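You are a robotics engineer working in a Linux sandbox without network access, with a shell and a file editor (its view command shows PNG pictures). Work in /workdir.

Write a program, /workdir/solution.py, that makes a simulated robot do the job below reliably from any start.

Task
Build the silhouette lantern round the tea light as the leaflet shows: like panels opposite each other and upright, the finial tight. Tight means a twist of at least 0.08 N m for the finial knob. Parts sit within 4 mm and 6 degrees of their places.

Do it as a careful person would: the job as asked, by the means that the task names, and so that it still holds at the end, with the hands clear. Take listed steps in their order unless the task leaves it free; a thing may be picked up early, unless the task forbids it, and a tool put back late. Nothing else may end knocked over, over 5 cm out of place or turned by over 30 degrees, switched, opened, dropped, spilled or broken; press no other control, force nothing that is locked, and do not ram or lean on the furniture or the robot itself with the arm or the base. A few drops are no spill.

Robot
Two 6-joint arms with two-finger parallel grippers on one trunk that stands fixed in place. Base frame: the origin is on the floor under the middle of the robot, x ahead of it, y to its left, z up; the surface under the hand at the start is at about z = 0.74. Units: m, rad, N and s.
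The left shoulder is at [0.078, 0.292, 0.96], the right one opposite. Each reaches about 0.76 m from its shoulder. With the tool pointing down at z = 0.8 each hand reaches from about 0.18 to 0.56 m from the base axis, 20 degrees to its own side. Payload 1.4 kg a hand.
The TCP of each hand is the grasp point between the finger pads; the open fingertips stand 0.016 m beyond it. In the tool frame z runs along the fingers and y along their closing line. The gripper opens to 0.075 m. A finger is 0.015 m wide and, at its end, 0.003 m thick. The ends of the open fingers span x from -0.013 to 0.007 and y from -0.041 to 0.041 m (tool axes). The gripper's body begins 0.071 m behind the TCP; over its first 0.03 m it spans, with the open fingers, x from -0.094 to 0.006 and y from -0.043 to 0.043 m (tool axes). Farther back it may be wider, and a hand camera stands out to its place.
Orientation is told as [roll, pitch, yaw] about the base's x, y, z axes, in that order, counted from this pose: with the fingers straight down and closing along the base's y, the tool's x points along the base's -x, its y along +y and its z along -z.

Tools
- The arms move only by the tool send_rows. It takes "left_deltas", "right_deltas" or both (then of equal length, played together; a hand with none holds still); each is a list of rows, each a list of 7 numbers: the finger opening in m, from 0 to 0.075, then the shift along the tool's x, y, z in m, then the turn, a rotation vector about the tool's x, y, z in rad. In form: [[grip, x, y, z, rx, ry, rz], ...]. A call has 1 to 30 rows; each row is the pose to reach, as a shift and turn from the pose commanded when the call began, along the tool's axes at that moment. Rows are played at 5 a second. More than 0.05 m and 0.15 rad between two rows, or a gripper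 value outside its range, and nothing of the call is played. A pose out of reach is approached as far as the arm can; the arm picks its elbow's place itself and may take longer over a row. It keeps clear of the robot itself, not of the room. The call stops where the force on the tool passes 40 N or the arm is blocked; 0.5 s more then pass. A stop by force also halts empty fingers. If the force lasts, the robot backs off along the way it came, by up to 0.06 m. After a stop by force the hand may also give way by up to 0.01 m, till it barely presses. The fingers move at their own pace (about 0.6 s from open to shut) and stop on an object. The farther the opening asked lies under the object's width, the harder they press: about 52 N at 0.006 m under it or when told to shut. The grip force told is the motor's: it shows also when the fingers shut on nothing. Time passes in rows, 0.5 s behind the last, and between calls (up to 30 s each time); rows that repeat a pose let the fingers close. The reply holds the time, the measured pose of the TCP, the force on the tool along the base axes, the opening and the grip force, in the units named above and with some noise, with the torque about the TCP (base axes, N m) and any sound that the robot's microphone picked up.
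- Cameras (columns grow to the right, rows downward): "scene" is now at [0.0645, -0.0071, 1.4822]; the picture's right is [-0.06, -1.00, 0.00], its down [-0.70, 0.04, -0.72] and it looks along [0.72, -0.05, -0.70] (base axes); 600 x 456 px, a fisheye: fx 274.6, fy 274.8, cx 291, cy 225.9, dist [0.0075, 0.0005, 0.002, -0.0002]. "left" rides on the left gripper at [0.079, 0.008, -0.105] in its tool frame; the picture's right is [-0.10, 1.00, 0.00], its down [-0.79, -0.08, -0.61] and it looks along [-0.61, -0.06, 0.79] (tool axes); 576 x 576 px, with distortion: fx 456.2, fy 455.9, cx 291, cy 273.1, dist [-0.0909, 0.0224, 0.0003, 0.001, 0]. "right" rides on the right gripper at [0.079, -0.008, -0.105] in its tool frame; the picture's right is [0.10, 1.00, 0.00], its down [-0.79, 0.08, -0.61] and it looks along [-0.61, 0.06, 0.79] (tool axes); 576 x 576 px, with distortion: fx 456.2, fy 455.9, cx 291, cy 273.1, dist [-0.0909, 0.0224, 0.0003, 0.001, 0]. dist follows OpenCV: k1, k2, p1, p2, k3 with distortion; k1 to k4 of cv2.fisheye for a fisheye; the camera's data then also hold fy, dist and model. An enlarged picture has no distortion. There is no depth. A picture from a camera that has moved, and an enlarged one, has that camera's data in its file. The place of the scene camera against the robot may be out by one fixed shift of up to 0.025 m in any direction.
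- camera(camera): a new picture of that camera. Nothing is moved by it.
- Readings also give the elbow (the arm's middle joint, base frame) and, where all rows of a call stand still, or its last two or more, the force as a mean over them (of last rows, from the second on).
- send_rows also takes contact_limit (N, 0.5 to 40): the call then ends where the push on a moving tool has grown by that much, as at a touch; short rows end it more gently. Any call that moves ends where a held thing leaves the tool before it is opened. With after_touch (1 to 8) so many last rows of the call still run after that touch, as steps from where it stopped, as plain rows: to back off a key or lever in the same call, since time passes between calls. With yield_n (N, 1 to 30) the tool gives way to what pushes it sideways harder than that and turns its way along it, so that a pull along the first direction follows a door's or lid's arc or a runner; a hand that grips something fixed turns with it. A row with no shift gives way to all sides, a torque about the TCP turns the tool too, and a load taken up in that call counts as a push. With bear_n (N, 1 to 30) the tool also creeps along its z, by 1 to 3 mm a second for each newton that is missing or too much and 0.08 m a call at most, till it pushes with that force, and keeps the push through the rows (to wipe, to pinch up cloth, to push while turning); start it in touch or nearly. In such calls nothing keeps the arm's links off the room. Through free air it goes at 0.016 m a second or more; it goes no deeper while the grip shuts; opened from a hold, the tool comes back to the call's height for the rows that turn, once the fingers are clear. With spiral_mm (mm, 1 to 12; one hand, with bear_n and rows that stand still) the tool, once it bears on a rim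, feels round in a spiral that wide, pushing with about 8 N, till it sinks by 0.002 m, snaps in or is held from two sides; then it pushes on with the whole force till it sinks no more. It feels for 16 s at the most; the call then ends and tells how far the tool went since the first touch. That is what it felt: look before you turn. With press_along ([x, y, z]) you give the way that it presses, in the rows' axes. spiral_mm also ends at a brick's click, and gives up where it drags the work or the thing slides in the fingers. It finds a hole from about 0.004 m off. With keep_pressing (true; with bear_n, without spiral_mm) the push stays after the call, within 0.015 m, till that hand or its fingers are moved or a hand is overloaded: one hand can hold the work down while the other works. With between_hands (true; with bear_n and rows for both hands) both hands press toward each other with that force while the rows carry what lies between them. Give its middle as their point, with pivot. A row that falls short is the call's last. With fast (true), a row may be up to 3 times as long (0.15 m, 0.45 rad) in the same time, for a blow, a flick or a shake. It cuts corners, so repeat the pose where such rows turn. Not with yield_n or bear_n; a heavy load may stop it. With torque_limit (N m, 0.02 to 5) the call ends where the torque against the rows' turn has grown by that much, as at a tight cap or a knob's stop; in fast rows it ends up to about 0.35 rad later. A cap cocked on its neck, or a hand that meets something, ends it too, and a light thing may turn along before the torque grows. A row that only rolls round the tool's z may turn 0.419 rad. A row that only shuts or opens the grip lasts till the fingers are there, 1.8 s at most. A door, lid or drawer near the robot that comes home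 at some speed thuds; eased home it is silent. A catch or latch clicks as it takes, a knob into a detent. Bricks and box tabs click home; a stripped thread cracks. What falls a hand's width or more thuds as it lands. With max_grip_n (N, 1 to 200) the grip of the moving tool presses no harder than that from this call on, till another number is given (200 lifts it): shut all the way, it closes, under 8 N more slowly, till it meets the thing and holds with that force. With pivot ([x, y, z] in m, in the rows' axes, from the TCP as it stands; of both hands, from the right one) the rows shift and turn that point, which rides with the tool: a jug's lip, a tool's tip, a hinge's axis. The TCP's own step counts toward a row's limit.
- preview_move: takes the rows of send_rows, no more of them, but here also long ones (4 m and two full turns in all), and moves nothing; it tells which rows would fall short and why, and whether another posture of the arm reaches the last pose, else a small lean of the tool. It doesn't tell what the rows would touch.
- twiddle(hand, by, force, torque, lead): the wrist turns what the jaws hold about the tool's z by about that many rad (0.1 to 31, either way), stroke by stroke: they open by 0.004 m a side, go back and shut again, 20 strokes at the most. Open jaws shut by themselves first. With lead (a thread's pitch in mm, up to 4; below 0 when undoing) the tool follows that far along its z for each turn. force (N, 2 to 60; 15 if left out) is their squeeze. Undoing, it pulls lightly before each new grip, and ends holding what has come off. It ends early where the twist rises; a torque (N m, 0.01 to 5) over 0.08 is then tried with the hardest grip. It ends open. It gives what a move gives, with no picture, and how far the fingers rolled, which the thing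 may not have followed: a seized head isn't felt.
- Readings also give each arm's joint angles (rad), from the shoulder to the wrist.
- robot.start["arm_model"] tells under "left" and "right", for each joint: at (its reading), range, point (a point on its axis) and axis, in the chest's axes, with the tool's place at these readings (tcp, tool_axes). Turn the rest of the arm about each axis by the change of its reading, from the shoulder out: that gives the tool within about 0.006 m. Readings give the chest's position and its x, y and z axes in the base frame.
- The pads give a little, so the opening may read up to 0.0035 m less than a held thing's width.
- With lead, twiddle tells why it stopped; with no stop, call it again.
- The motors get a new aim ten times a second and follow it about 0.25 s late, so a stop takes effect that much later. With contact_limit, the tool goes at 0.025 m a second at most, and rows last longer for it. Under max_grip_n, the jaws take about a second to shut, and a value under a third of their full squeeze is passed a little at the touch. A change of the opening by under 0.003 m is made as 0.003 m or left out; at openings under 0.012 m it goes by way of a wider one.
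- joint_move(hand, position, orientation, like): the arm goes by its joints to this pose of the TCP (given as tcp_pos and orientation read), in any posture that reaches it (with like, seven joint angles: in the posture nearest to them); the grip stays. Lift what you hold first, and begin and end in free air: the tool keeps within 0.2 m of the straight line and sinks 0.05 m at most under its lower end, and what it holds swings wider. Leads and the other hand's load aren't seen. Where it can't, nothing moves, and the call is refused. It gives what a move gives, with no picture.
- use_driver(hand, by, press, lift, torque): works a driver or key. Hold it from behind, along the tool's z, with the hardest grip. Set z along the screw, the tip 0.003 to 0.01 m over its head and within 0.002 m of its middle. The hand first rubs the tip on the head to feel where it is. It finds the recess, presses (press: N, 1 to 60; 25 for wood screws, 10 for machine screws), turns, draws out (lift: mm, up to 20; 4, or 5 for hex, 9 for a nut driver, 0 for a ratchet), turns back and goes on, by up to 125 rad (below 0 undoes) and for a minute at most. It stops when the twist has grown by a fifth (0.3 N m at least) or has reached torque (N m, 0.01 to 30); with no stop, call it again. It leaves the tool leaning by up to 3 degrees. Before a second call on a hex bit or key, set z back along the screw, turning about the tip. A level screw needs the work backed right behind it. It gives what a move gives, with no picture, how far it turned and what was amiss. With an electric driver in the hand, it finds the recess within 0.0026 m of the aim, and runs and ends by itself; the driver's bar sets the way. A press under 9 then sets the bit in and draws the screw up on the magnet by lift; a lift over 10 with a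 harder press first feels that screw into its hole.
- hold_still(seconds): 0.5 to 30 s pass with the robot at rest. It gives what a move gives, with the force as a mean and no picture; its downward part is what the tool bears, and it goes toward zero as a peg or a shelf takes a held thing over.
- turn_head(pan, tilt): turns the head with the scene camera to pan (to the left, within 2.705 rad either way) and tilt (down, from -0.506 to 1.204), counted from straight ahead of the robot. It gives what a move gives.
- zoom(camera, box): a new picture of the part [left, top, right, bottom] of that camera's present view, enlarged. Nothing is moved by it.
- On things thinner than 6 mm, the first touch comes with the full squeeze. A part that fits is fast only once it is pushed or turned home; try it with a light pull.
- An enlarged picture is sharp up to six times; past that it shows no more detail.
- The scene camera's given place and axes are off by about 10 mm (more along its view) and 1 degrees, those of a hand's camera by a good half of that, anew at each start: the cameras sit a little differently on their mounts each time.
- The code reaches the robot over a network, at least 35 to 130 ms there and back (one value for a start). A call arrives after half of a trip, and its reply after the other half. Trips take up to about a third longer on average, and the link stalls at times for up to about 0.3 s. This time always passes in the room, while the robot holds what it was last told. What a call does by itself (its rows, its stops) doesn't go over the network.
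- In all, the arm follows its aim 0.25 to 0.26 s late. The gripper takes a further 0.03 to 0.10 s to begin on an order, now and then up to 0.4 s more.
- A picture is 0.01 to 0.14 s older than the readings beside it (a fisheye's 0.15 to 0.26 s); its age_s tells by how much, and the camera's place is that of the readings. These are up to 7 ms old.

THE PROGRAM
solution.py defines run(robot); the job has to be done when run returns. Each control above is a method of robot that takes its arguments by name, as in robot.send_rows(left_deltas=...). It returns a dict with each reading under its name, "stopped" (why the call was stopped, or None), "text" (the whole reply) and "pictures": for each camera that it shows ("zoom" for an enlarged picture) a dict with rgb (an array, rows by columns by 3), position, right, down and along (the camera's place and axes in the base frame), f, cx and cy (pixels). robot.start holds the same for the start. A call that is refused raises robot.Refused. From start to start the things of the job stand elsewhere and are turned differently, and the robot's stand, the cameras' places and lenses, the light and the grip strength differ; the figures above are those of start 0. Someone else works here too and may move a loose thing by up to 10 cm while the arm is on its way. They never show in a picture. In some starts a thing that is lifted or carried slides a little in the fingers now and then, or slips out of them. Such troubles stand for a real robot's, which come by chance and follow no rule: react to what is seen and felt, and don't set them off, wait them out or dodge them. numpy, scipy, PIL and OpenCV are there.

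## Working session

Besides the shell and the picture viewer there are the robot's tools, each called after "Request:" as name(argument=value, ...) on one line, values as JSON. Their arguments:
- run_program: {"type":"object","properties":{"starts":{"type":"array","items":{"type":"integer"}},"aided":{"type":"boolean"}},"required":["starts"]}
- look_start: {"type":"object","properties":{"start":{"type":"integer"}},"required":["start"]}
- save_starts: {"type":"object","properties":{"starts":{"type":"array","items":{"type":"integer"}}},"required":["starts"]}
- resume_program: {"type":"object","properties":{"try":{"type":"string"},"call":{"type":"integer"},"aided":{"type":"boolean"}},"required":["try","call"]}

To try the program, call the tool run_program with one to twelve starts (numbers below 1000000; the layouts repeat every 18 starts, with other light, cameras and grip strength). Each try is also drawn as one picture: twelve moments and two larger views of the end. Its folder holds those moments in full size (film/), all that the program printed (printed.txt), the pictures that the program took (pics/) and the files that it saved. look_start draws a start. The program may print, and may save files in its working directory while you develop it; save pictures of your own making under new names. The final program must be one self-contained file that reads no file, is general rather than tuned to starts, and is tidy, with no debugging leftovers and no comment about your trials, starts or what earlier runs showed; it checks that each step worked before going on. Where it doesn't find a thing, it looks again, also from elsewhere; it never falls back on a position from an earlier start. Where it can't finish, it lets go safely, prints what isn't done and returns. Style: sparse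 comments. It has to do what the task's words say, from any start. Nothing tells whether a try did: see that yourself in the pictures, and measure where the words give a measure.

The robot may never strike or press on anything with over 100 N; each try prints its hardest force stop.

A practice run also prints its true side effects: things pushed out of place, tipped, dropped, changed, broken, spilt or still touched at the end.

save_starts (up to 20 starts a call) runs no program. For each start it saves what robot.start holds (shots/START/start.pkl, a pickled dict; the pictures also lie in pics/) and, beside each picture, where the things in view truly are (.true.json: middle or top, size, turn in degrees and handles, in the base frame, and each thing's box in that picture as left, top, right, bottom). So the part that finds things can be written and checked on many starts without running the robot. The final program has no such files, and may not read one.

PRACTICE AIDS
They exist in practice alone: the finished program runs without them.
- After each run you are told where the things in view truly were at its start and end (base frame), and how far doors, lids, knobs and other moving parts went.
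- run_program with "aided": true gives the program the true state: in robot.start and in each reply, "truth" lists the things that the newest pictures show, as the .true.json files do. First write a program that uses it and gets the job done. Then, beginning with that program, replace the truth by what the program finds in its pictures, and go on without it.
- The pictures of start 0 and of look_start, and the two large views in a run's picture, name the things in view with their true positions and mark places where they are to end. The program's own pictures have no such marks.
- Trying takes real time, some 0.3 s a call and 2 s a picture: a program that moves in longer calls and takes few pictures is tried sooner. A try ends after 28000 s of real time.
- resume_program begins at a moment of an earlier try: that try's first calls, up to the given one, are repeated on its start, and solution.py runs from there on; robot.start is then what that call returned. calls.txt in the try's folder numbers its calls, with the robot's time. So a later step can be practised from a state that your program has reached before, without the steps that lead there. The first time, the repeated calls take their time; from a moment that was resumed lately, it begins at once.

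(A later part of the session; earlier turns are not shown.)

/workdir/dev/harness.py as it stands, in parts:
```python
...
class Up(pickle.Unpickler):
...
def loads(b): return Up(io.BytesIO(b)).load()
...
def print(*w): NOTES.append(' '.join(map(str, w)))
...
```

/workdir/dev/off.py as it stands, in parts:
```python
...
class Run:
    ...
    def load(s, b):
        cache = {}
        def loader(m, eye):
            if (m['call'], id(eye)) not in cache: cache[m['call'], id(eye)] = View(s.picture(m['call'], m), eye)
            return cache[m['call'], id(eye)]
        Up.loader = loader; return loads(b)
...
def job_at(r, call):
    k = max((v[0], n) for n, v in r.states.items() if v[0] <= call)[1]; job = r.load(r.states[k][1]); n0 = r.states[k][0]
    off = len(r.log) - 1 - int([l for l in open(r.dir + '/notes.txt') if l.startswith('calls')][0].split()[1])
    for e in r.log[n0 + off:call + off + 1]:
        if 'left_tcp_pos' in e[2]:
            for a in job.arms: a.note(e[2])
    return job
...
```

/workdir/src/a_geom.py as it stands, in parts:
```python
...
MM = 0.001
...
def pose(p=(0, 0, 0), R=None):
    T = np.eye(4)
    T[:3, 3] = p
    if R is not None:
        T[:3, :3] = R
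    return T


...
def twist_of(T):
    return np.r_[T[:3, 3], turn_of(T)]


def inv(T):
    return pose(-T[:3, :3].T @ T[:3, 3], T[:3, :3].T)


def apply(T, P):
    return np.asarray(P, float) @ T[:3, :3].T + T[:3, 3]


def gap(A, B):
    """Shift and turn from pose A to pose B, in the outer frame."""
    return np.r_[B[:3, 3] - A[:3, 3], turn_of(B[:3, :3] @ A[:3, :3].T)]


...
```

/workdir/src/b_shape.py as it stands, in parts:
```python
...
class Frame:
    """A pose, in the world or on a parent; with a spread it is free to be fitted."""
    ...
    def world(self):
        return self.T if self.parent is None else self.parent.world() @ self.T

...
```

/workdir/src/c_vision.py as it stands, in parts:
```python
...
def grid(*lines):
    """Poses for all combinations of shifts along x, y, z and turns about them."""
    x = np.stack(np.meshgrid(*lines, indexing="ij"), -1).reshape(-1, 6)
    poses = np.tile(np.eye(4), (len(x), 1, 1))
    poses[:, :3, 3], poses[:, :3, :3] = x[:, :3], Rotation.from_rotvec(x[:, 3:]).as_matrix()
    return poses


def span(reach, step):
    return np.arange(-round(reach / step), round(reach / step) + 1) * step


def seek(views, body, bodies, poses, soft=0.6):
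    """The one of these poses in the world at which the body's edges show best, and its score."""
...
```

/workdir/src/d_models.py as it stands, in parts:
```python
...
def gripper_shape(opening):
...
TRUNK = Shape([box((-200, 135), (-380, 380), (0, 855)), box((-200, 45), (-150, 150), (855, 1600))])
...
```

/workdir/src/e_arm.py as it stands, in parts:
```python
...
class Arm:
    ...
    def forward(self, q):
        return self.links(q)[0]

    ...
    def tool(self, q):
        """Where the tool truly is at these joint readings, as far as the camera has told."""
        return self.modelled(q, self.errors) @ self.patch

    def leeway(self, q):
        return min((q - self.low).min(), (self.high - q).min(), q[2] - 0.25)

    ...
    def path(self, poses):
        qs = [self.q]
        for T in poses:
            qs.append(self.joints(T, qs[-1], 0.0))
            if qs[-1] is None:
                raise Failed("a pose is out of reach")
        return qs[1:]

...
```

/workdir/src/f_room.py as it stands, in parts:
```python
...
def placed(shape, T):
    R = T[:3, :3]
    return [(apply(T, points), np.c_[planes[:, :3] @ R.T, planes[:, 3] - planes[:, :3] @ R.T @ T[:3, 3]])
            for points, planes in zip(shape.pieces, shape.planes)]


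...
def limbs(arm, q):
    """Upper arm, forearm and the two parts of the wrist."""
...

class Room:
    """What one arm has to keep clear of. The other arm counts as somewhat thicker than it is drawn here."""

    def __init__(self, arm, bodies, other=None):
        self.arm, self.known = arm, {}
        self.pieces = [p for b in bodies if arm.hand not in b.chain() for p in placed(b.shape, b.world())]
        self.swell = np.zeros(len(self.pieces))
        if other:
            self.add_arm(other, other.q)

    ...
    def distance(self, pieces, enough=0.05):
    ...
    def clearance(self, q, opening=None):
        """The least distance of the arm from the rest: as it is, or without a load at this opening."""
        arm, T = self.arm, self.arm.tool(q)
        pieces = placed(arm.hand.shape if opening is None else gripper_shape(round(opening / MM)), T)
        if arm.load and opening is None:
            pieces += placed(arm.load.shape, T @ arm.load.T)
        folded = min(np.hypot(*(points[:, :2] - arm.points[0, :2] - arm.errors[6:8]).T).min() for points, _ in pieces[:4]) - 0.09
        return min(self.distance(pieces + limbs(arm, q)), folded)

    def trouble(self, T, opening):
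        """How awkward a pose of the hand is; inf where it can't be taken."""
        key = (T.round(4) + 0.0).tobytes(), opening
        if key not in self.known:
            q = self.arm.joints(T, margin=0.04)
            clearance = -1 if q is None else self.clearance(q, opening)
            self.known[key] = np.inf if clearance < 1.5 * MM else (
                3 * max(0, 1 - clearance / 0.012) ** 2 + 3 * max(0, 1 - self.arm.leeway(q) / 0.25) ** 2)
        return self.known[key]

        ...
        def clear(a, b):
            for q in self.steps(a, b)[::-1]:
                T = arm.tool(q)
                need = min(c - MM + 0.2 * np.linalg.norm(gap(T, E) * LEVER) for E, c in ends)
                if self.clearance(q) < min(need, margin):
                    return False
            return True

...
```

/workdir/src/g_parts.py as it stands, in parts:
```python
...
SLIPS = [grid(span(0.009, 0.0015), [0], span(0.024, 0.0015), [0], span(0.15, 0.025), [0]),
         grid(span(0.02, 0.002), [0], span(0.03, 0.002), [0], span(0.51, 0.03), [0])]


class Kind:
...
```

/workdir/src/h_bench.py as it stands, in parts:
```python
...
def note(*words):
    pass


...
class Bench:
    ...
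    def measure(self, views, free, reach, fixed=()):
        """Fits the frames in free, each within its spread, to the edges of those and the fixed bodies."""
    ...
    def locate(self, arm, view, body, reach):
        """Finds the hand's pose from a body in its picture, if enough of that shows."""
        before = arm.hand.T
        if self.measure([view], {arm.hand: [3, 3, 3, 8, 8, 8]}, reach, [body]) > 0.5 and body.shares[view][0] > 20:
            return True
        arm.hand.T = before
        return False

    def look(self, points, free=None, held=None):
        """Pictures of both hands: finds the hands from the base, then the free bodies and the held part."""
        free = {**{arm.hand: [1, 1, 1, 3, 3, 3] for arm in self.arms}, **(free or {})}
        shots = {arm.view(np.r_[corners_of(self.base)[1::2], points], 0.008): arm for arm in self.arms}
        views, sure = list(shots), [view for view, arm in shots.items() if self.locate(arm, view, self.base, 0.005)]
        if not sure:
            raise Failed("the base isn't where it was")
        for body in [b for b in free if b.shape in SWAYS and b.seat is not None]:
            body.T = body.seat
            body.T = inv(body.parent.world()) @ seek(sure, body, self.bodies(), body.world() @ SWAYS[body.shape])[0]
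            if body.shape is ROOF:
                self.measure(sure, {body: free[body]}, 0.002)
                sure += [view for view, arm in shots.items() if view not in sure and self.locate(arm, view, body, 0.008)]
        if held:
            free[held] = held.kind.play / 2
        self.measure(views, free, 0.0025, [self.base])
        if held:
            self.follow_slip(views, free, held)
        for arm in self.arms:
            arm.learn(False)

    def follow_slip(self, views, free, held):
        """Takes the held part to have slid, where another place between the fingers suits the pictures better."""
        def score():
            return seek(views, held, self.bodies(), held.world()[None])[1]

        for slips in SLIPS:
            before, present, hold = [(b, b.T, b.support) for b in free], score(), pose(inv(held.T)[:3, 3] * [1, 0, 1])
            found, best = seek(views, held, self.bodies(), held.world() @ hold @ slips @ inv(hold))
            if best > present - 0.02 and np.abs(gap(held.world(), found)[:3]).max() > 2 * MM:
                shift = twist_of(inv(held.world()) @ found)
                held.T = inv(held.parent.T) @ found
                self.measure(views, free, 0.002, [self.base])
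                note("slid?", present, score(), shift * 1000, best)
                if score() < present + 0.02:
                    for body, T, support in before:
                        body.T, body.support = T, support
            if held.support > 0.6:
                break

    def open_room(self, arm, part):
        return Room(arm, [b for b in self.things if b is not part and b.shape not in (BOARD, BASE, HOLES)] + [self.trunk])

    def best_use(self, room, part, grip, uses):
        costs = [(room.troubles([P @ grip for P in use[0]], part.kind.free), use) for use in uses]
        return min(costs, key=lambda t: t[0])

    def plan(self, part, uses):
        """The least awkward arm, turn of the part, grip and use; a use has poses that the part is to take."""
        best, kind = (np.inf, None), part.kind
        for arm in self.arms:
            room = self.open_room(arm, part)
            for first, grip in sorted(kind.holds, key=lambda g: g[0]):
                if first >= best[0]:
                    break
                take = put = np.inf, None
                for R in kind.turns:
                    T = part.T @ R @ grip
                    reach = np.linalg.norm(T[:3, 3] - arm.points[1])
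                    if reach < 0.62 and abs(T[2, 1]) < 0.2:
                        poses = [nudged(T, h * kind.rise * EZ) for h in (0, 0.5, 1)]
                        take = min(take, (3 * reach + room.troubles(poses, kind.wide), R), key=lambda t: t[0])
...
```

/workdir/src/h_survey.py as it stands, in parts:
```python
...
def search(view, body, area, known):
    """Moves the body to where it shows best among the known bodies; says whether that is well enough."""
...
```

```bash
cd /workdir && cat > /tmp/t.py <<'E'
from dev.off import *
import re
out,model=pickle.load(open('runs/024_start59/probe.pkl','rb'))
r=Run('023_start59'); job=job_at(r,420); arm=job.arms[1]; print('errors',arm.errors*1000, job.trunk.T[:3,3])
arm.errors=np.zeros(15); arm.patch=np.eye(4)
room=Room(arm,[Frame(np.eye(4),shape=TRUNK)])
rows=[]
for y,yaw,z,lean,Q,text in out:
    m=re.search(r"row (\d+): ([^;]*); short by ([\d.]+)",text)
    if not m: continue
    k=int(m[1])-1; q=Q[k]; T=arm.forward(q)
    P=placed(gripper_shape(46),T)
    hand=room.distance(P,0.2); limb=room.distance(limbs(arm,q),0.2)
    folded=min(np.hypot(*(p[:,:2]-arm.points[0,:2]).T).min() for p,_ in P[:4])-0.09
    rows.append((y,yaw,z,lean,k,m[2][:40],float(m[3]),T[0,3],hand,limb,folded,q[2]))
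for t in rows:
    if t[3]==0 or min(t[8:11])>0.025: print('y%.2f yaw%4d z%.3f lean%3d row%2d %-40s %.3f x%.3f hand %.3f limb %.3f fold %.3f q2 %.2f'%t)
E
PYTHONPATH=/workdir python3 /tmp/t.py | cut -c1-150 | sed 's/the arm would meet//' | head -130
```

```text
errors [-2.94 11.81  3.44 35.37  5.99  1.03  9.52  1.16  0.16  1.26 -1.09 -2.26 10.28  9.91  0.51] [ 0.  0. -0.]
y0.05 yaw 135 z0.775 lean  0 row 9  the robot's body      0.006 x0.268 hand 0.031 limb 0.041 fold 0.270 q2 1.58
y0.05 yaw 135 z0.775 lean 20 row11  the robot's body      0.004 x0.252 hand 0.032 limb 0.054 fold 0.254 q2 1.77
y0.05 yaw 135 z0.830 lean  0 row14  the robot's body      0.004 x0.228 hand 0.017 limb 0.029 fold 0.252 q2 1.61
y0.05 yaw 170 z0.775 lean  0 row10  the robot's body      0.008 x0.260 hand 0.024 limb 0.038 fold 0.245 q2 1.76
y0.05 yaw 170 z0.830 lean  0 row16  the robot's body      0.005 x0.212 hand 0.009 limb 0.022 fold 0.234 q2 1.78
y0.05 yaw -45 z0.775 lean  0 row17  the robot's body      0.007 x0.204 hand 0.028 limb 0.049 fold 0.217 q2 1.90
y0.05 yaw -45 z0.775 lean-20 row19  the robot's body      0.011 x0.188 hand 0.025 limb 0.058 fold 0.203 q2 2.05
y0.05 yaw -45 z0.830 lean  0 row18  the robot's body      0.009 x0.196 hand 0.020 limb 0.047 fold 0.212 q2 1.85
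y0.05 yaw -45 z0.830 lean-20 row18  the robot's body      0.005 x0.196 hand 0.033 limb 0.059 fold 0.208 q2 1.97
y-0.08 yaw   0 z0.775 lean  0 row22  the robot's body      0.007 x0.164 hand 0.008 limb 0.052 fold 0.108 q2 2.37
y-0.08 yaw   0 z0.830 lean  0 row22  the robot's body      0.007 x0.164 hand 0.008 limb 0.060 fold 0.108 q2 2.29
y-0.08 yaw   0 z0.830 lean-20 row21  the robot's body      0.004 x0.172 hand 0.026 limb 0.060 fold 0.113 q2 2.08
y-0.08 yaw  45 z0.775 lean  0 row17  the robot's body      0.009 x0.204 hand 0.028 limb 0.052 fold 0.060 q2 2.18
y-0.08 yaw  45 z0.775 lean-20 row19  the robot's body      0.011 x0.188 hand 0.025 limb 0.057 fold 0.095 q2 1.86
y-0.08 yaw  45 z0.830 lean  0 row18  the robot's body      0.009 x0.196 hand 0.020 limb 0.060 fold 0.056 q2 2.13
y-0.08 yaw  45 z0.830 lean-20 row18  the robot's body      0.005 x0.196 hand 0.033 limb 0.058 fold 0.099 q2 1.79
y-0.08 yaw  90 z0.775 lean  0 row15  the robot's body      0.008 x0.220 hand 0.035 limb 0.052 fold 0.086 q2 2.17
y-0.08 yaw  90 z0.775 lean 20 row15  the robot's body      0.008 x0.220 hand 0.035 limb 0.049 fold 0.063 q2 2.47
y-0.08 yaw  90 z0.775 lean-20 row15  the robot's body      0.008 x0.220 hand 0.035 limb 0.034 fold 0.117 q2 1.84
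y-0.08 yaw  90 z0.830 lean  0 row16  the robot's body      0.004 x0.212 hand 0.038 limb 0.052 fold 0.080 q2 2.12
y-0.08 yaw  90 z0.830 lean 20 row16  the robot's body      0.006 x0.212 hand 0.027 limb 0.066 fold 0.056 q2 2.41
y-0.08 yaw  90 z0.830 lean-20 row15  the robot's body      0.008 x0.220 hand 0.035 limb 0.045 fold 0.117 q2 1.79
y-0.08 yaw 135 z0.775 lean  0 row 9  the robot's body      0.006 x0.268 hand 0.031 limb 0.053 fold 0.166 q2 2.18
y-0.08 yaw 135 z0.775 lean 20 row11  the robot's body      0.004 x0.252 hand 0.032 limb 0.061 fold 0.154 q2 2.25
y-0.08 yaw 135 z0.830 lean  0 row14  the robot's body      0.004 x0.228 hand 0.017 limb 0.049 fold 0.139 q2 2.20
y-0.08 yaw -45 z0.775 lean  0 row17  the robot's body      0.007 x0.204 hand 0.028 limb 0.052 fold 0.124 q2 2.40
y-0.08 yaw -45 z0.775 lean-20 row19  the robot's body      0.011 x0.188 hand 0.025 limb 0.061 fold 0.112 q2 2.44
y-0.08 yaw -45 z0.830 lean  0 row18  the robot's body      0.009 x0.196 hand 0.020 limb 0.067 fold 0.118 q2 2.34
y-0.08 yaw -45 z0.830 lean-20 row18  the robot's body      0.005 x0.196 hand 0.033 limb 0.065 fold 0.117 q2 2.36
y-0.17 yaw   0 z0.775 lean  0 row22  the robot's body      0.007 x0.164 hand 0.008 limb 0.052 fold 0.018 q2 2.65
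y-0.17 yaw   0 z0.830 lean  0 row22  the robot's body      0.007 x0.164 hand 0.008 limb 0.068 fold 0.018 q2 2.55
y-0.17 yaw   0 z0.830 lean-20 row21  the robot's body      0.004 x0.172 hand 0.026 limb 0.063 fold 0.027 q2 2.32
y-0.17 yaw  45 z0.775 lean  0 row17  the robot's body      0.009 x0.204 hand 0.028 limb 0.052 fold -0.006 q2 2.48
y-0.17 yaw  45 z0.775 lean-20 row19  the robot's body      0.011 x0.188 hand 0.025 limb 0.058 fold 0.028 q2 2.20
y-0.17 yaw  45 z0.830 lean  0 row18  the robot's body      0.009 x0.196 hand 0.020 limb 0.069 fold -0.011 q2 2.42
y-0.17 yaw  45 z0.830 lean-20 row18  the robot's body      0.005 x0.196 hand 0.033 limb 0.061 fold 0.033 q2 2.13
y-0.17 yaw  90 z0.775 lean  0 row15  the robot's body      0.008 x0.220 hand 0.035 limb 0.052 fold 0.049 q2 2.49
y-0.17 yaw  90 z0.775 lean 20 row15  the robot's body      0.008 x0.220 hand 0.035 limb 0.051 fold 0.048 q2 2.71
y-0.17 yaw  90 z0.775 lean-20 row15  the robot's body      0.008 x0.220 hand 0.035 limb 0.031 fold 0.062 q2 2.23
y-0.17 yaw  90 z0.830 lean  0 row16  the robot's body      0.004 x0.212 hand 0.038 limb 0.070 fold 0.041 q2 2.42
y-0.17 yaw  90 z0.830 lean 20 row16  the robot's body      0.006 x0.212 hand 0.027 limb 0.065 fold 0.040 q2 2.62
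y-0.17 yaw  90 z0.830 lean-20 row15  the robot's body      0.008 x0.220 hand 0.035 limb 0.061 fold 0.062 q2 2.18
y-0.17 yaw 135 z0.775 lean  0 row 9  the robot's body      0.006 x0.268 hand 0.031 limb 0.052 fold 0.106 q2 2.48
y-0.17 yaw 135 z0.775 lean 20 row11  the robot's body      0.004 x0.252 hand 0.032 limb 0.064 fold 0.091 q2 2.46
y-0.17 yaw 135 z0.830 lean  0 row14  the robot's body      0.004 x0.228 hand 0.017 limb 0.070 fold 0.077 q2 2.50
y-0.17 yaw -45 z0.775 lean  0 row17  the robot's body      0.007 x0.204 hand 0.028 limb 0.053 fold 0.057 q2 2.63
y-0.17 yaw -45 z0.775 lean-20 row19  the robot's body      0.011 x0.188 hand 0.025 limb 0.062 fold 0.046 q2 2.58
y-0.17 yaw -45 z0.830 lean  0 row18  the robot's body      0.009 x0.196 hand 0.020 limb 0.068 fold 0.051 q2 2.56
y-0.17 yaw -45 z0.830 lean-20 row18  the robot's body      0.005 x0.196 hand 0.033 limb 0.067 fold 0.053 q2 2.49
y-0.17 yaw -45 z0.900 lean  0 row28  the robot's body      0.003 x0.116 hand -0.023 limb 0.058 fold 0.004 q2 2.54
y-0.30 yaw   0 z0.775 lean  0 row18  the robot's body      0.008 x0.196 hand 0.032 limb 0.069 fold -0.057 q2 2.72
y-0.30 yaw   0 z0.830 lean  0 row15  the robot's body      0.010 x0.220 hand 0.077 limb 0.069 fold -0.037 q2 2.53
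y-0.30 yaw   0 z0.900 lean  0 row17  the robot's body      0.009 x0.204 hand 0.064 limb 0.063 fold -0.051 q2 2.39
y-0.30 yaw  45 z0.775 lean  0 row17  the robot's body      0.009 x0.204 hand 0.028 limb 0.060 fold -0.010 q2 2.72
y-0.30 yaw  45 z0.830 lean  0 row18  the robot's body      0.009 x0.196 hand 0.020 limb 0.065 fold -0.015 q2 2.65
y-0.30 yaw  45 z0.900 lean  0 row23  the robot's body      0.009 x0.156 hand 0.029 limb 0.058 fold -0.043 q2 2.54
y-0.30 yaw  90 z0.775 lean  0 row15  the robot's body      0.008 x0.220 hand 0.035 limb 0.052 fold 0.023 q2 2.77
y-0.30 yaw  90 z0.775 lean 20 row15  the robot's body      0.008 x0.220 hand 0.035 limb 0.060 fold 0.027 q2 2.77
y-0.30 yaw  90 z0.830 lean  0 row16  the robot's body      0.004 x0.212 hand 0.038 limb 0.063 fold 0.015 q2 2.68
y-0.30 yaw  90 z0.900 lean  0 row20  the robot's body      0.010 x0.180 hand 0.029 limb 0.058 fold -0.017 q2 2.55
y-0.30 yaw -45 z0.775 lean  0 row17  the robot's body      0.007 x0.204 hand 0.028 limb 0.060 fold -0.010 q2 2.72
y-0.30 yaw -45 z0.830 lean  0 row18  the robot's body      0.009 x0.196 hand 0.020 limb 0.065 fold -0.014 q2 2.65
y-0.30 yaw -45 z0.900 lean  0 row23  the robot's body      0.006 x0.156 hand 0.029 limb 0.058 fold -0.043 q2 2.54
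y-0.30 yaw -90 z0.775 lean  0 row15  the robot's body      0.008 x0.220 hand 0.035 limb 0.052 fold 0.023 q2 2.77
y-0.30 yaw -90 z0.775 lean 20 row15  the robot's body      0.008 x0.220 hand 0.035 limb 0.058 fold 0.027 q2 2.77
y-0.30 yaw -90 z0.830 lean  0 row16  the robot's body      0.004 x0.212 hand 0.038 limb 0.063 fold 0.015 q2 2.68
y-0.30 yaw -90 z0.900 lean  0 row19  the robot's body      0.004 x0.188 hand 0.030 limb 0.058 fold -0.009 q2 2.53
y-0.42 yaw   0 z0.775 lean  0 row22  the robot's body      0.007 x0.164 hand 0.021 limb 0.052 fold 0.008 q2 2.67
y-0.42 yaw   0 z0.830 lean  0 row22  the robot's body      0.007 x0.164 hand 0.021 limb 0.067 fold 0.008 q2 2.58
y-0.42 yaw  45 z0.775 lean  0 row17  the robot's body      0.009 x0.204 hand 0.028 limb 0.059 fold 0.050 q2 2.65
y-0.42 yaw  45 z0.775 lean 20 row15  the robot's body      0.008 x0.220 hand 0.038 limb 0.057 fold 0.061 q2 2.64
y-0.42 yaw  45 z0.775 lean-20 row19  the robot's body      0.011 x0.188 hand 0.025 limb 0.062 fold 0.040 q2 2.59
y-0.42 yaw  45 z0.830 lean  0 row18  the robot's body      0.009 x0.196 hand 0.033 limb 0.067 fold 0.044 q2 2.58
y-0.42 yaw  45 z0.830 lean 20 row17  the robot's body      0.008 x0.204 hand 0.035 limb 0.066 fold 0.050 q2 2.58
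y-0.42 yaw  45 z0.830 lean-20 row18  the robot's body      0.005 x0.196 hand 0.036 limb 0.068 fold 0.047 q2 2.50
y-0.42 yaw  45 z0.900 lean  0 row27  the robot's body      0.004 x0.124 hand 0.029 limb 0.011 fold 0.005 q2 2.54
y-0.42 yaw  90 z0.775 lean  0 row15  the robot's body      0.008 x0.220 hand 0.035 limb 0.052 fold 0.026 q2 2.73
y-0.42 yaw  90 z0.830 lean  0 row16  the robot's body      0.004 x0.212 hand 0.038 limb 0.065 fold 0.018 q2 2.65
y-0.42 yaw -45 z0.775 lean  0 row20  the robot's body      0.006 x0.180 hand 0.032 limb 0.065 fold -0.028 q2 2.58
y-0.42 yaw -45 z0.830 lean  0 row21  the robot's body      0.007 x0.172 hand 0.047 limb 0.069 fold -0.035 q2 2.51
y-0.42 yaw -45 z0.900 lean  0 row25  the robot's body      0.010 x0.140 hand 0.029 limb 0.051 fold -0.059 q2 2.39
y-0.42 yaw -90 z0.775 lean  0 row15  the robot's body      0.008 x0.220 hand 0.035 limb 0.064 fold 0.048 q2 2.52
y-0.42 yaw -90 z0.775 lean 20 row15  the robot's body      0.008 x0.220 hand 0.035 limb 0.067 fold 0.048 q2 2.72
y-0.42 yaw -90 z0.775 lean-20 row15  the robot's body      0.006 x0.220 hand 0.043 limb 0.059 fold 0.058 q2 2.27
y-0.42 yaw -90 z0.830 lean  0 row16  the robot's body      0.004 x0.212 hand 0.038 limb 0.070 fold 0.040 q2 2.45
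y-0.42 yaw -90 z0.830 lean 20 row16  the robot's body      0.006 x0.212 hand 0.027 limb 0.064 fold 0.040 q2 2.64
y-0.42 yaw -90 z0.830 lean-20 row16  the robot's body      0.005 x0.212 hand 0.045 limb 0.062 fold 0.051 q2 2.24
y-0.42 yaw -90 z0.900 lean  0 row29  the robot's body      0.008 x0.108 hand 0.035 limb 0.028 fold -0.063 q2 2.44
```

```bash
cd /workdir && cat > /tmp/t.py <<'E'
from dev.off import *
import re
out,model=pickle.load(open('runs/024_start59/probe.pkl','rb'))
r=Run('023_start59'); job=job_at(r,420); arm=job.arms[1]
def m1(q):
    P=apply(arm.forward(q),np.vstack(gripper_shape(46).pieces))
    return np.hypot(np.maximum(P[:,0]-.135,0),np.maximum(P[:,2]-.855,0)).min(), np.hypot(*(P[:32,:2]-arm.points[0,:2]).T).min()-.09
rows=[]
for y,yaw,z,lean,Q,text in out:
    m=re.search(r"row (\d+): ([^;]*); short by ([\d.]+)",text)
    if not m or 'body' not in m[2]: continue
    k=int(m[1])-1; q=Q[max(k-1,0)]
    rows.append((y,yaw,z,lean,k,*m1(q),q[2]))
rows=np.array(rows); ok=rows[:,6]>0.0
print(np.sort(rows[ok,5]).round(3)); print(rows[ok&(rows[:,5]>.05)].round(3))
for f in r.follows:
    if f[0] in (420,422): print(f[0],m1(f[3][-1]),m1(f[8]),m1(f[9]))
E
PYTHONPATH=/workdir python3 /tmp/t.py
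```

```text
[0.   0.01 0.01 0.02 0.02 0.02 0.02 0.02 0.02 0.02 0.03 0.03 0.03 0.03 0.03 0.03 0.03 0.03 0.03 0.03 0.03 0.03 0.03 0.03 0.03 0.03 0.03 0.03 0.03 0.03 0.03 0.03 0.03 0.03 0.03 0.03 0.03 0.03 0.03 0.03 0.03 0.03 0.03
 0.03 0.03 0.03 0.03 0.03 0.03 0.03 0.03 0.03 0.03 0.03 0.04 0.04 0.04 0.04 0.04 0.04 0.04 0.04 0.04 0.04 0.04 0.04 0.04 0.04 0.04 0.04 0.04 0.04 0.04 0.04 0.04 0.04 0.04 0.04 0.04 0.04 0.04 0.04 0.04 0.04 0.04 0.04
 0.04 0.04 0.04 0.04 0.04 0.04 0.04 0.04 0.04 0.04 0.04 0.04 0.04 0.04 0.04 0.04 0.04 0.04 0.04 0.04 0.04 0.04 0.04 0.04 0.04 0.04 0.04 0.04 0.04]
[]
420 (np.float64(0.03997831875127668), np.float64(0.10234428509649005)) (np.float64(0.040939597900166984), np.float64(0.09983267835967027)) (np.float64(0.03893280014734082), np.float64(0.1011463537912892))
422 (np.float64(0.024065578250232672), np.float64(0.10148590378490463)) (np.float64(0.02721018545313439), np.float64(0.09890204367593244)) (np.float64(0.026632072544808046), np.float64(0.0989020436759322))
```

```bash
cd /workdir && grep -l "left the tool\|slipped" runs/*/notes.txt runs/*/printed.txt 2>/dev/null; for f in $(grep -l "slipped" runs/02*/notes.txt); do echo $f; grep -B3 -A1 "left the tool\|slipped" $f | cut -c1-170 | head -8; done; ls runs | cut -d_ -f1 | uniq -c | tr '\n' ' '
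```

```text
runs/021_start43/notes.txt
runs/022_start44/notes.txt
runs/022_start51/notes.txt
runs/023_start61/notes.txt
runs/023_start61/printed.txt
runs/021_start43/notes.txt
## checkpoint 2 call 118 t 246.1
 121 f47 spot post 0.62 [ 3.2  0.9  1.8  2.2 10.4  1.8]
 125 f47 take left 30.0 [-0.7 -0.3 -1.  -1.   3.8  1.1] 0.0116
   [call 126 send_rows] stopped in row 8 (left hand): the held thing left the tool; the commanded pose is now the measured one | stopped in row 8 (left hand): the held th
 126 f47 TROUBLE the post has slipped out of the fingers
 143 f47 base moved 0.83 [ 0.3  0.2 -0.   0.   0.   2.7]
runs/022_start44/notes.txt
## checkpoint 9 call 455 t 675.8
 458 f277 spot roof 0.9 [0.2 0.8 0.4 1.3 1.4 6.7]
 463 f277 take right 0.0 [-1.8 -0.5 -1.3 -2.6  8.  -0.3] 0.0266
   [call 464 send_rows] stopped in row 8 (right hand): the held thing left the tool; the commanded pose is now the measured one | stopped in row 8 (right hand): the held 
 464 f277 TROUBLE the roof has slipped out of the fingers
 479 f277 base moved 0.43 [0. 0. 0. 0. 0. 0.]
runs/022_start51/notes.txt
## checkpoint 2 call 163 t 288.4
 166 f78 spot post 0.82 [-2.   0.3 -1.2  5.1 -6.9 -1.5]
 170 f78 take left 10.0 [-2.2  1.4 -1.2  6.4  9.7  0. ] 0.0115
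   [call 171 send_rows] stopped in row 8 (left hand): the held thing left the tool; the commanded pose is now the measured one | stopped in row 8 (left hand): the held th
 171 f78 TROUBLE the post has slipped out of the fingers
 186 f78 base moved 0.85 [-0.1   0.1  -0.02  0.    0.    0.22]
runs/023_start61/notes.txt
 861 f538 TROUBLE the finial isn't seen in the hand
 874 f538 base moved 0.43 [0. 0. 0. 0. 0. 0.]
## checkpoint 10+++++ call 874 t 1188.7
   [call 876 send_rows] stopped in row 11 (left hand): the held thing left the tool; the commanded pose is now the measured one | stopped in row 11 (left hand): the held 
 876 f538 TROUBLE the finial has slipped out of the fingers
 876 f538 GIVE UP the finial has slipped out of the fingers
calls 882 cpu 225 fits 538
      1 002       1 003       2 004       1 005       1 006       1 007       1 008       1 009       2 010       1 011       3 012       3 013       1 014       2 015       6 016       6 017       2 018       4 019       1 020       8 021       8 022       8 023       1 024 
```

```bash
cd /workdir && cp -r src /tmp/src_v3b && cat > /tmp/e.py <<'E'
from dev.ed import *
p='src/f_room.py'
cut(p,'''        arm, T = self.arm, self.arm.tool(q)
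        pieces = placed(arm.hand.shape if''','''    def trouble(''','''        arm, T = self.arm, self.arm.tool(q)
        shape = arm.hand.shape if opening is None else gripper_shape(round(opening / MM))
        pieces = placed(shape, T) + limbs(arm, q)
        if arm.load and opening is None:
            pieces += placed(arm.load.shape, T @ arm.load.T)
        return min(self.distance(pieces), berth(arm, q, shape))

''')
sub(p,'''class Room:
''','''def berth(arm, q, gripper):
    """The room left before the robot itself stops the gripper, short of its trunk and of the arm's shoulder."""
    P = apply(arm.forward(q), np.vstack(gripper.pieces))
    trunk = np.hypot(*np.maximum(P - TRUNK.pieces[0].max(0), 0).T[::2])
    return min(trunk.min() - 0.045, np.hypot(*(P[:32] - arm.points[0]).T[:2]).min() - 0.09)


class Room:
''')
sub(p,'''                3 * max(0, 1 - clearance / 0.012) ** 2 + 3 * max(0, 1 - self.arm.leeway(q) / 0.25) ** 2)''',
'''                3 * max(0, 1 - clearance / 0.012) ** 2 + 3 * max(0, 1 - self.arm.leeway(q) / 0.25) ** 2
                + 10 * max(0, 0.95 - q[2]) ** 2)''')
p='src/h_bench.py'
cut(p,'''        before = arm.hand.T
        if self.measure([view], {arm.hand: [3, 3''','''    def look(''','''        before = arm.hand.T
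        for wider, support, hits in ((1, 0.5, 20), (4, 0.65, 70)):
            spread = wider * np.array([3, 3, 3, 8, 8, 8])
            if self.measure([view], {arm.hand: spread}, wider * reach, [body]) > support and body.shares[view][0] > hits:
                return True
            arm.hand.T = before
        return False

''')
cut(p,'''    def follow_slip(''','''    def open_room(''','''    def follow_slip(self, views, free, held):
        """Takes the held part to have slid, or its hand to be elsewhere, where that suits the pictures better."""
        hand, bodies = held.parent, self.bodies()
        pairs = [(v, b) for v in views for b in (held, self.base) if b.shares.get(v, (0, 0))[1] > 15]
        watcher, = [v for v in views if v.eye.parent is not hand]
        hits, count = held.shares.get(watcher, (0, 0))

        def state():
            score = np.mean([seek([v], b, bodies, b.world()[None])[1] for v, b in pairs]) if pairs else 0
            return score, [(b, b.T, b.support) for b in free]

        def restore(frames):
            for body, T, support in frames:
                body.T, body.support = T, support

        def slid(slips):
            hold = pose(inv(held.T)[:3, 3] * [1, 0, 1])
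            found, score = seek(views, held, bodies, held.world() @ hold @ slips @ inv(hold))
            if np.abs(gap(held.world(), found)[:3]).max() < 2 * MM or score < seek(views, held, bodies, held.world()[None])[1] - 0.02:
                return False
            held.T = inv(hand.T) @ found
            self.measure(views, free, 0.002, [self.base])
            return True

        def strayed(shifts):
            axes = pose(R=watcher.eye.world()[:3, :3])
            hand.T = seek([watcher], held, bodies, axes @ shifts @ inv(axes) @ held.world())[0] @ inv(held.T)
            self.measure(views, {**free, hand: [3, 3, 3, 6, 6, 6]}, 0.003, [self.base])
            return True

        score, first = state()
        best = score + 0.015, first
        for guess, ways, wanted in ((slid, SLIPS[0], True), (strayed, STRAYS, hits < 0.6 * count), (slid, SLIPS[1], held.support < 0.6)):
            restore(first)
            if wanted and guess(ways):
                note("slid?", guess.__name__, score, state()[0], gap(first[list(free).index(hand)][1], hand.T)[:3] * 1000, twist_of(inv(first[list(free).index(held)][1]) @ held.T) * 1000)
                best = max(best, state(), key=lambda s: s[0])
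        restore(best[1])

''')
sub('src/g_parts.py','''span(0.51, 0.03), [0])]
''','''span(0.51, 0.03), [0])]
STRAYS = grid(span(0.021, 0.001), span(0.021, 0.001), [0], [0], [0], [0])
''')
E
PYTHONPATH=/workdir python3 /tmp/e.py && cat > /tmp/t5.py <<'E'
from dev.off import *
import dev.off as O
G=O.__dict__
def one(pat):
    r=Run(pat); out=[]; last=None
    for i,b in enumerate(r.fits):
        Up.loader=None
        views,bodies,reach,k=loads(b)
        if len(views)!=2 or reach!=0.0025: continue
        held=[b for b in bodies if isinstance(b,Part) and b.parent is not None and b.parent.parent is None and b.parent.shape.black]
        if not held or held[0].spread is None: continue
        views,bodies,reach,k=r.load(b); held,=[b for b in bodies if isinstance(b,Part) and b.parent is not None and b.parent.parent is None and b.parent.shape.black]
        free={b:b.spread/MM for b in bodies if b.spread is not None}
        bench=Bench.__new__(Bench); bench.bodies=lambda:bodies; bench.base=bodies[0]
        bench.measure(views,free,reach,[bench.base]); h0,p0,s0=held.parent.T,held.T,held.support
        notes=[]; G['note']=lambda *w:notes.append(w)
        bench.follow_slip(views,free,held); G['FITS'].clear()
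        dh,dp=gap(h0,held.parent.T)[:3]*1000,twist_of(inv(p0)@held.T)*1000
        out.append((i,held.name,s0,held.support,dh,dp,[(n[1],round(n[3]-n[2],3)) for n in notes]))
    return pat,out
if __name__=='__main__':
    import multiprocessing as mp
    pats=[os.path.basename(d) for d in sorted(glob.glob('/workdir/runs/'+sys.argv[1]+'*'))]
    with mp.Pool(2) as P:
        for pat,out in P.imap(one,pats):
            print(pat,len(out),'low',sum(o[3]<.6 for o in out))
            for o in out:
                if np.abs(o[4]).max()>1e-6 or o[3]<.5: print('   ',o[0],o[1],'%.2f>%.2f'%o[2:4],o[4].round(1),o[5].round(0),o[6])
E
export OMP_NUM_THREADS=1 OPENBLAS_NUM_THREADS=1; time PYTHONPATH=/workdir python3 /tmp/t5.py 023 2>&1 | sed 's/np.float64//g' | cut -c1-170 | head -120
```

```text
023_start56 70 low 1
    108 post 0.47>0.96 [ 0.1 -0.1  0.1] [-3.  0. -0. -4. -9.  0.] [('slid', (0.166)), ('strayed', (0.167)), ('slid', (0.167))]
023_start57 62 low 2
    172 panel 0.75>0.84 [-1.5  0.5 -2.7] [ 2.  0. -4. -2.  1. -0.] [('slid', (0.061))]
023_start58 63 low 1
    56 post 0.85>0.93 [-0.1  0.2  0.1] [-0.  0. -4.  1.  8. -0.] [('slid', (0.021))]
    142 panel 0.86>0.86 [-0.  -0.   0.1] [ 6.  0. -0.  0.  3. -0.] [('slid', (0.028))]
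023_start59 54 low 0
    173 panel 0.88>0.85 [ 0. -0. -0.] [ 5. -0. -0. -1.  2.  0.] [('slid', (0.031))]
    182 panel 0.69>0.81 [-1.3  0.7 -1.8] [ 1.  0. -4. -2.  1.  4.] [('slid', (0.052))]
023_start60 87 low 1
023_start61 133 low 4
    264 finial 0.47>0.71 [ 8.6  3.5 12.1] [  1.   0.  -0.   8. -10.  -0.] [('slid', (0.027)), ('strayed', (0.145))]
    520 finial 0.61>0.89 [-1.5  7.7  5.4] [ 0.  0.  0.  2. -5. -0.] [('strayed', (0.131))]
    525 finial 0.24>0.44 [0.2 2.2 0.7] [ -3.   0.  -1. -13. 147.   1.] [('slid', (0.059)), ('strayed', (0.023))]
    531 finial 0.34>0.40 [-0.4  0.3  0.3] [-14.   1.   2.  -2. 512.   0.] [('slid', (0.019)), ('strayed', (0.043)), ('slid', (0.046))]
    537 finial 0.33>0.39 [ 1.7  0.4 -2.5] [ -2.   0.   0.  15. -11.  -0.] [('strayed', (0.033))]
023_start62 67 low 1
    236 roof 0.45>0.77 [ 3.6 -0.  -9.5] [-0. -0. -0. -1.  1. -0.] [('slid', (0.017)), ('strayed', (0.074))]
    240 roof 0.51>0.82 [ -0.4  -1.5 -10.5] [-0. -0. -0. -3.  4. -0.] [('slid', (0.04)), ('strayed', (0.11)), ('slid', (0.036))]
    244 roof 0.40>0.40 [0. 0. 0.] [0. 0. 0. 0. 0. 0.] [('strayed', (0.004))]
    248 roof 0.33>0.80 [ 0.1 -0.8 -0.7] [-1.  0.  9.  5. -0. -1.] [('slid', (0.156)), ('strayed', (0.104)), ('slid', (0.156))]
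023_start63 70 low 1
    99 post 0.39>0.94 [-0.   0.1 -0.2] [-8.  0.  0.  1.  2.  0.] [('slid', (0.276)), ('strayed', (0.091)), ('slid', (0.276))]
real	4m5.361s
user	7m0.103s
sys	0m5.761s
```

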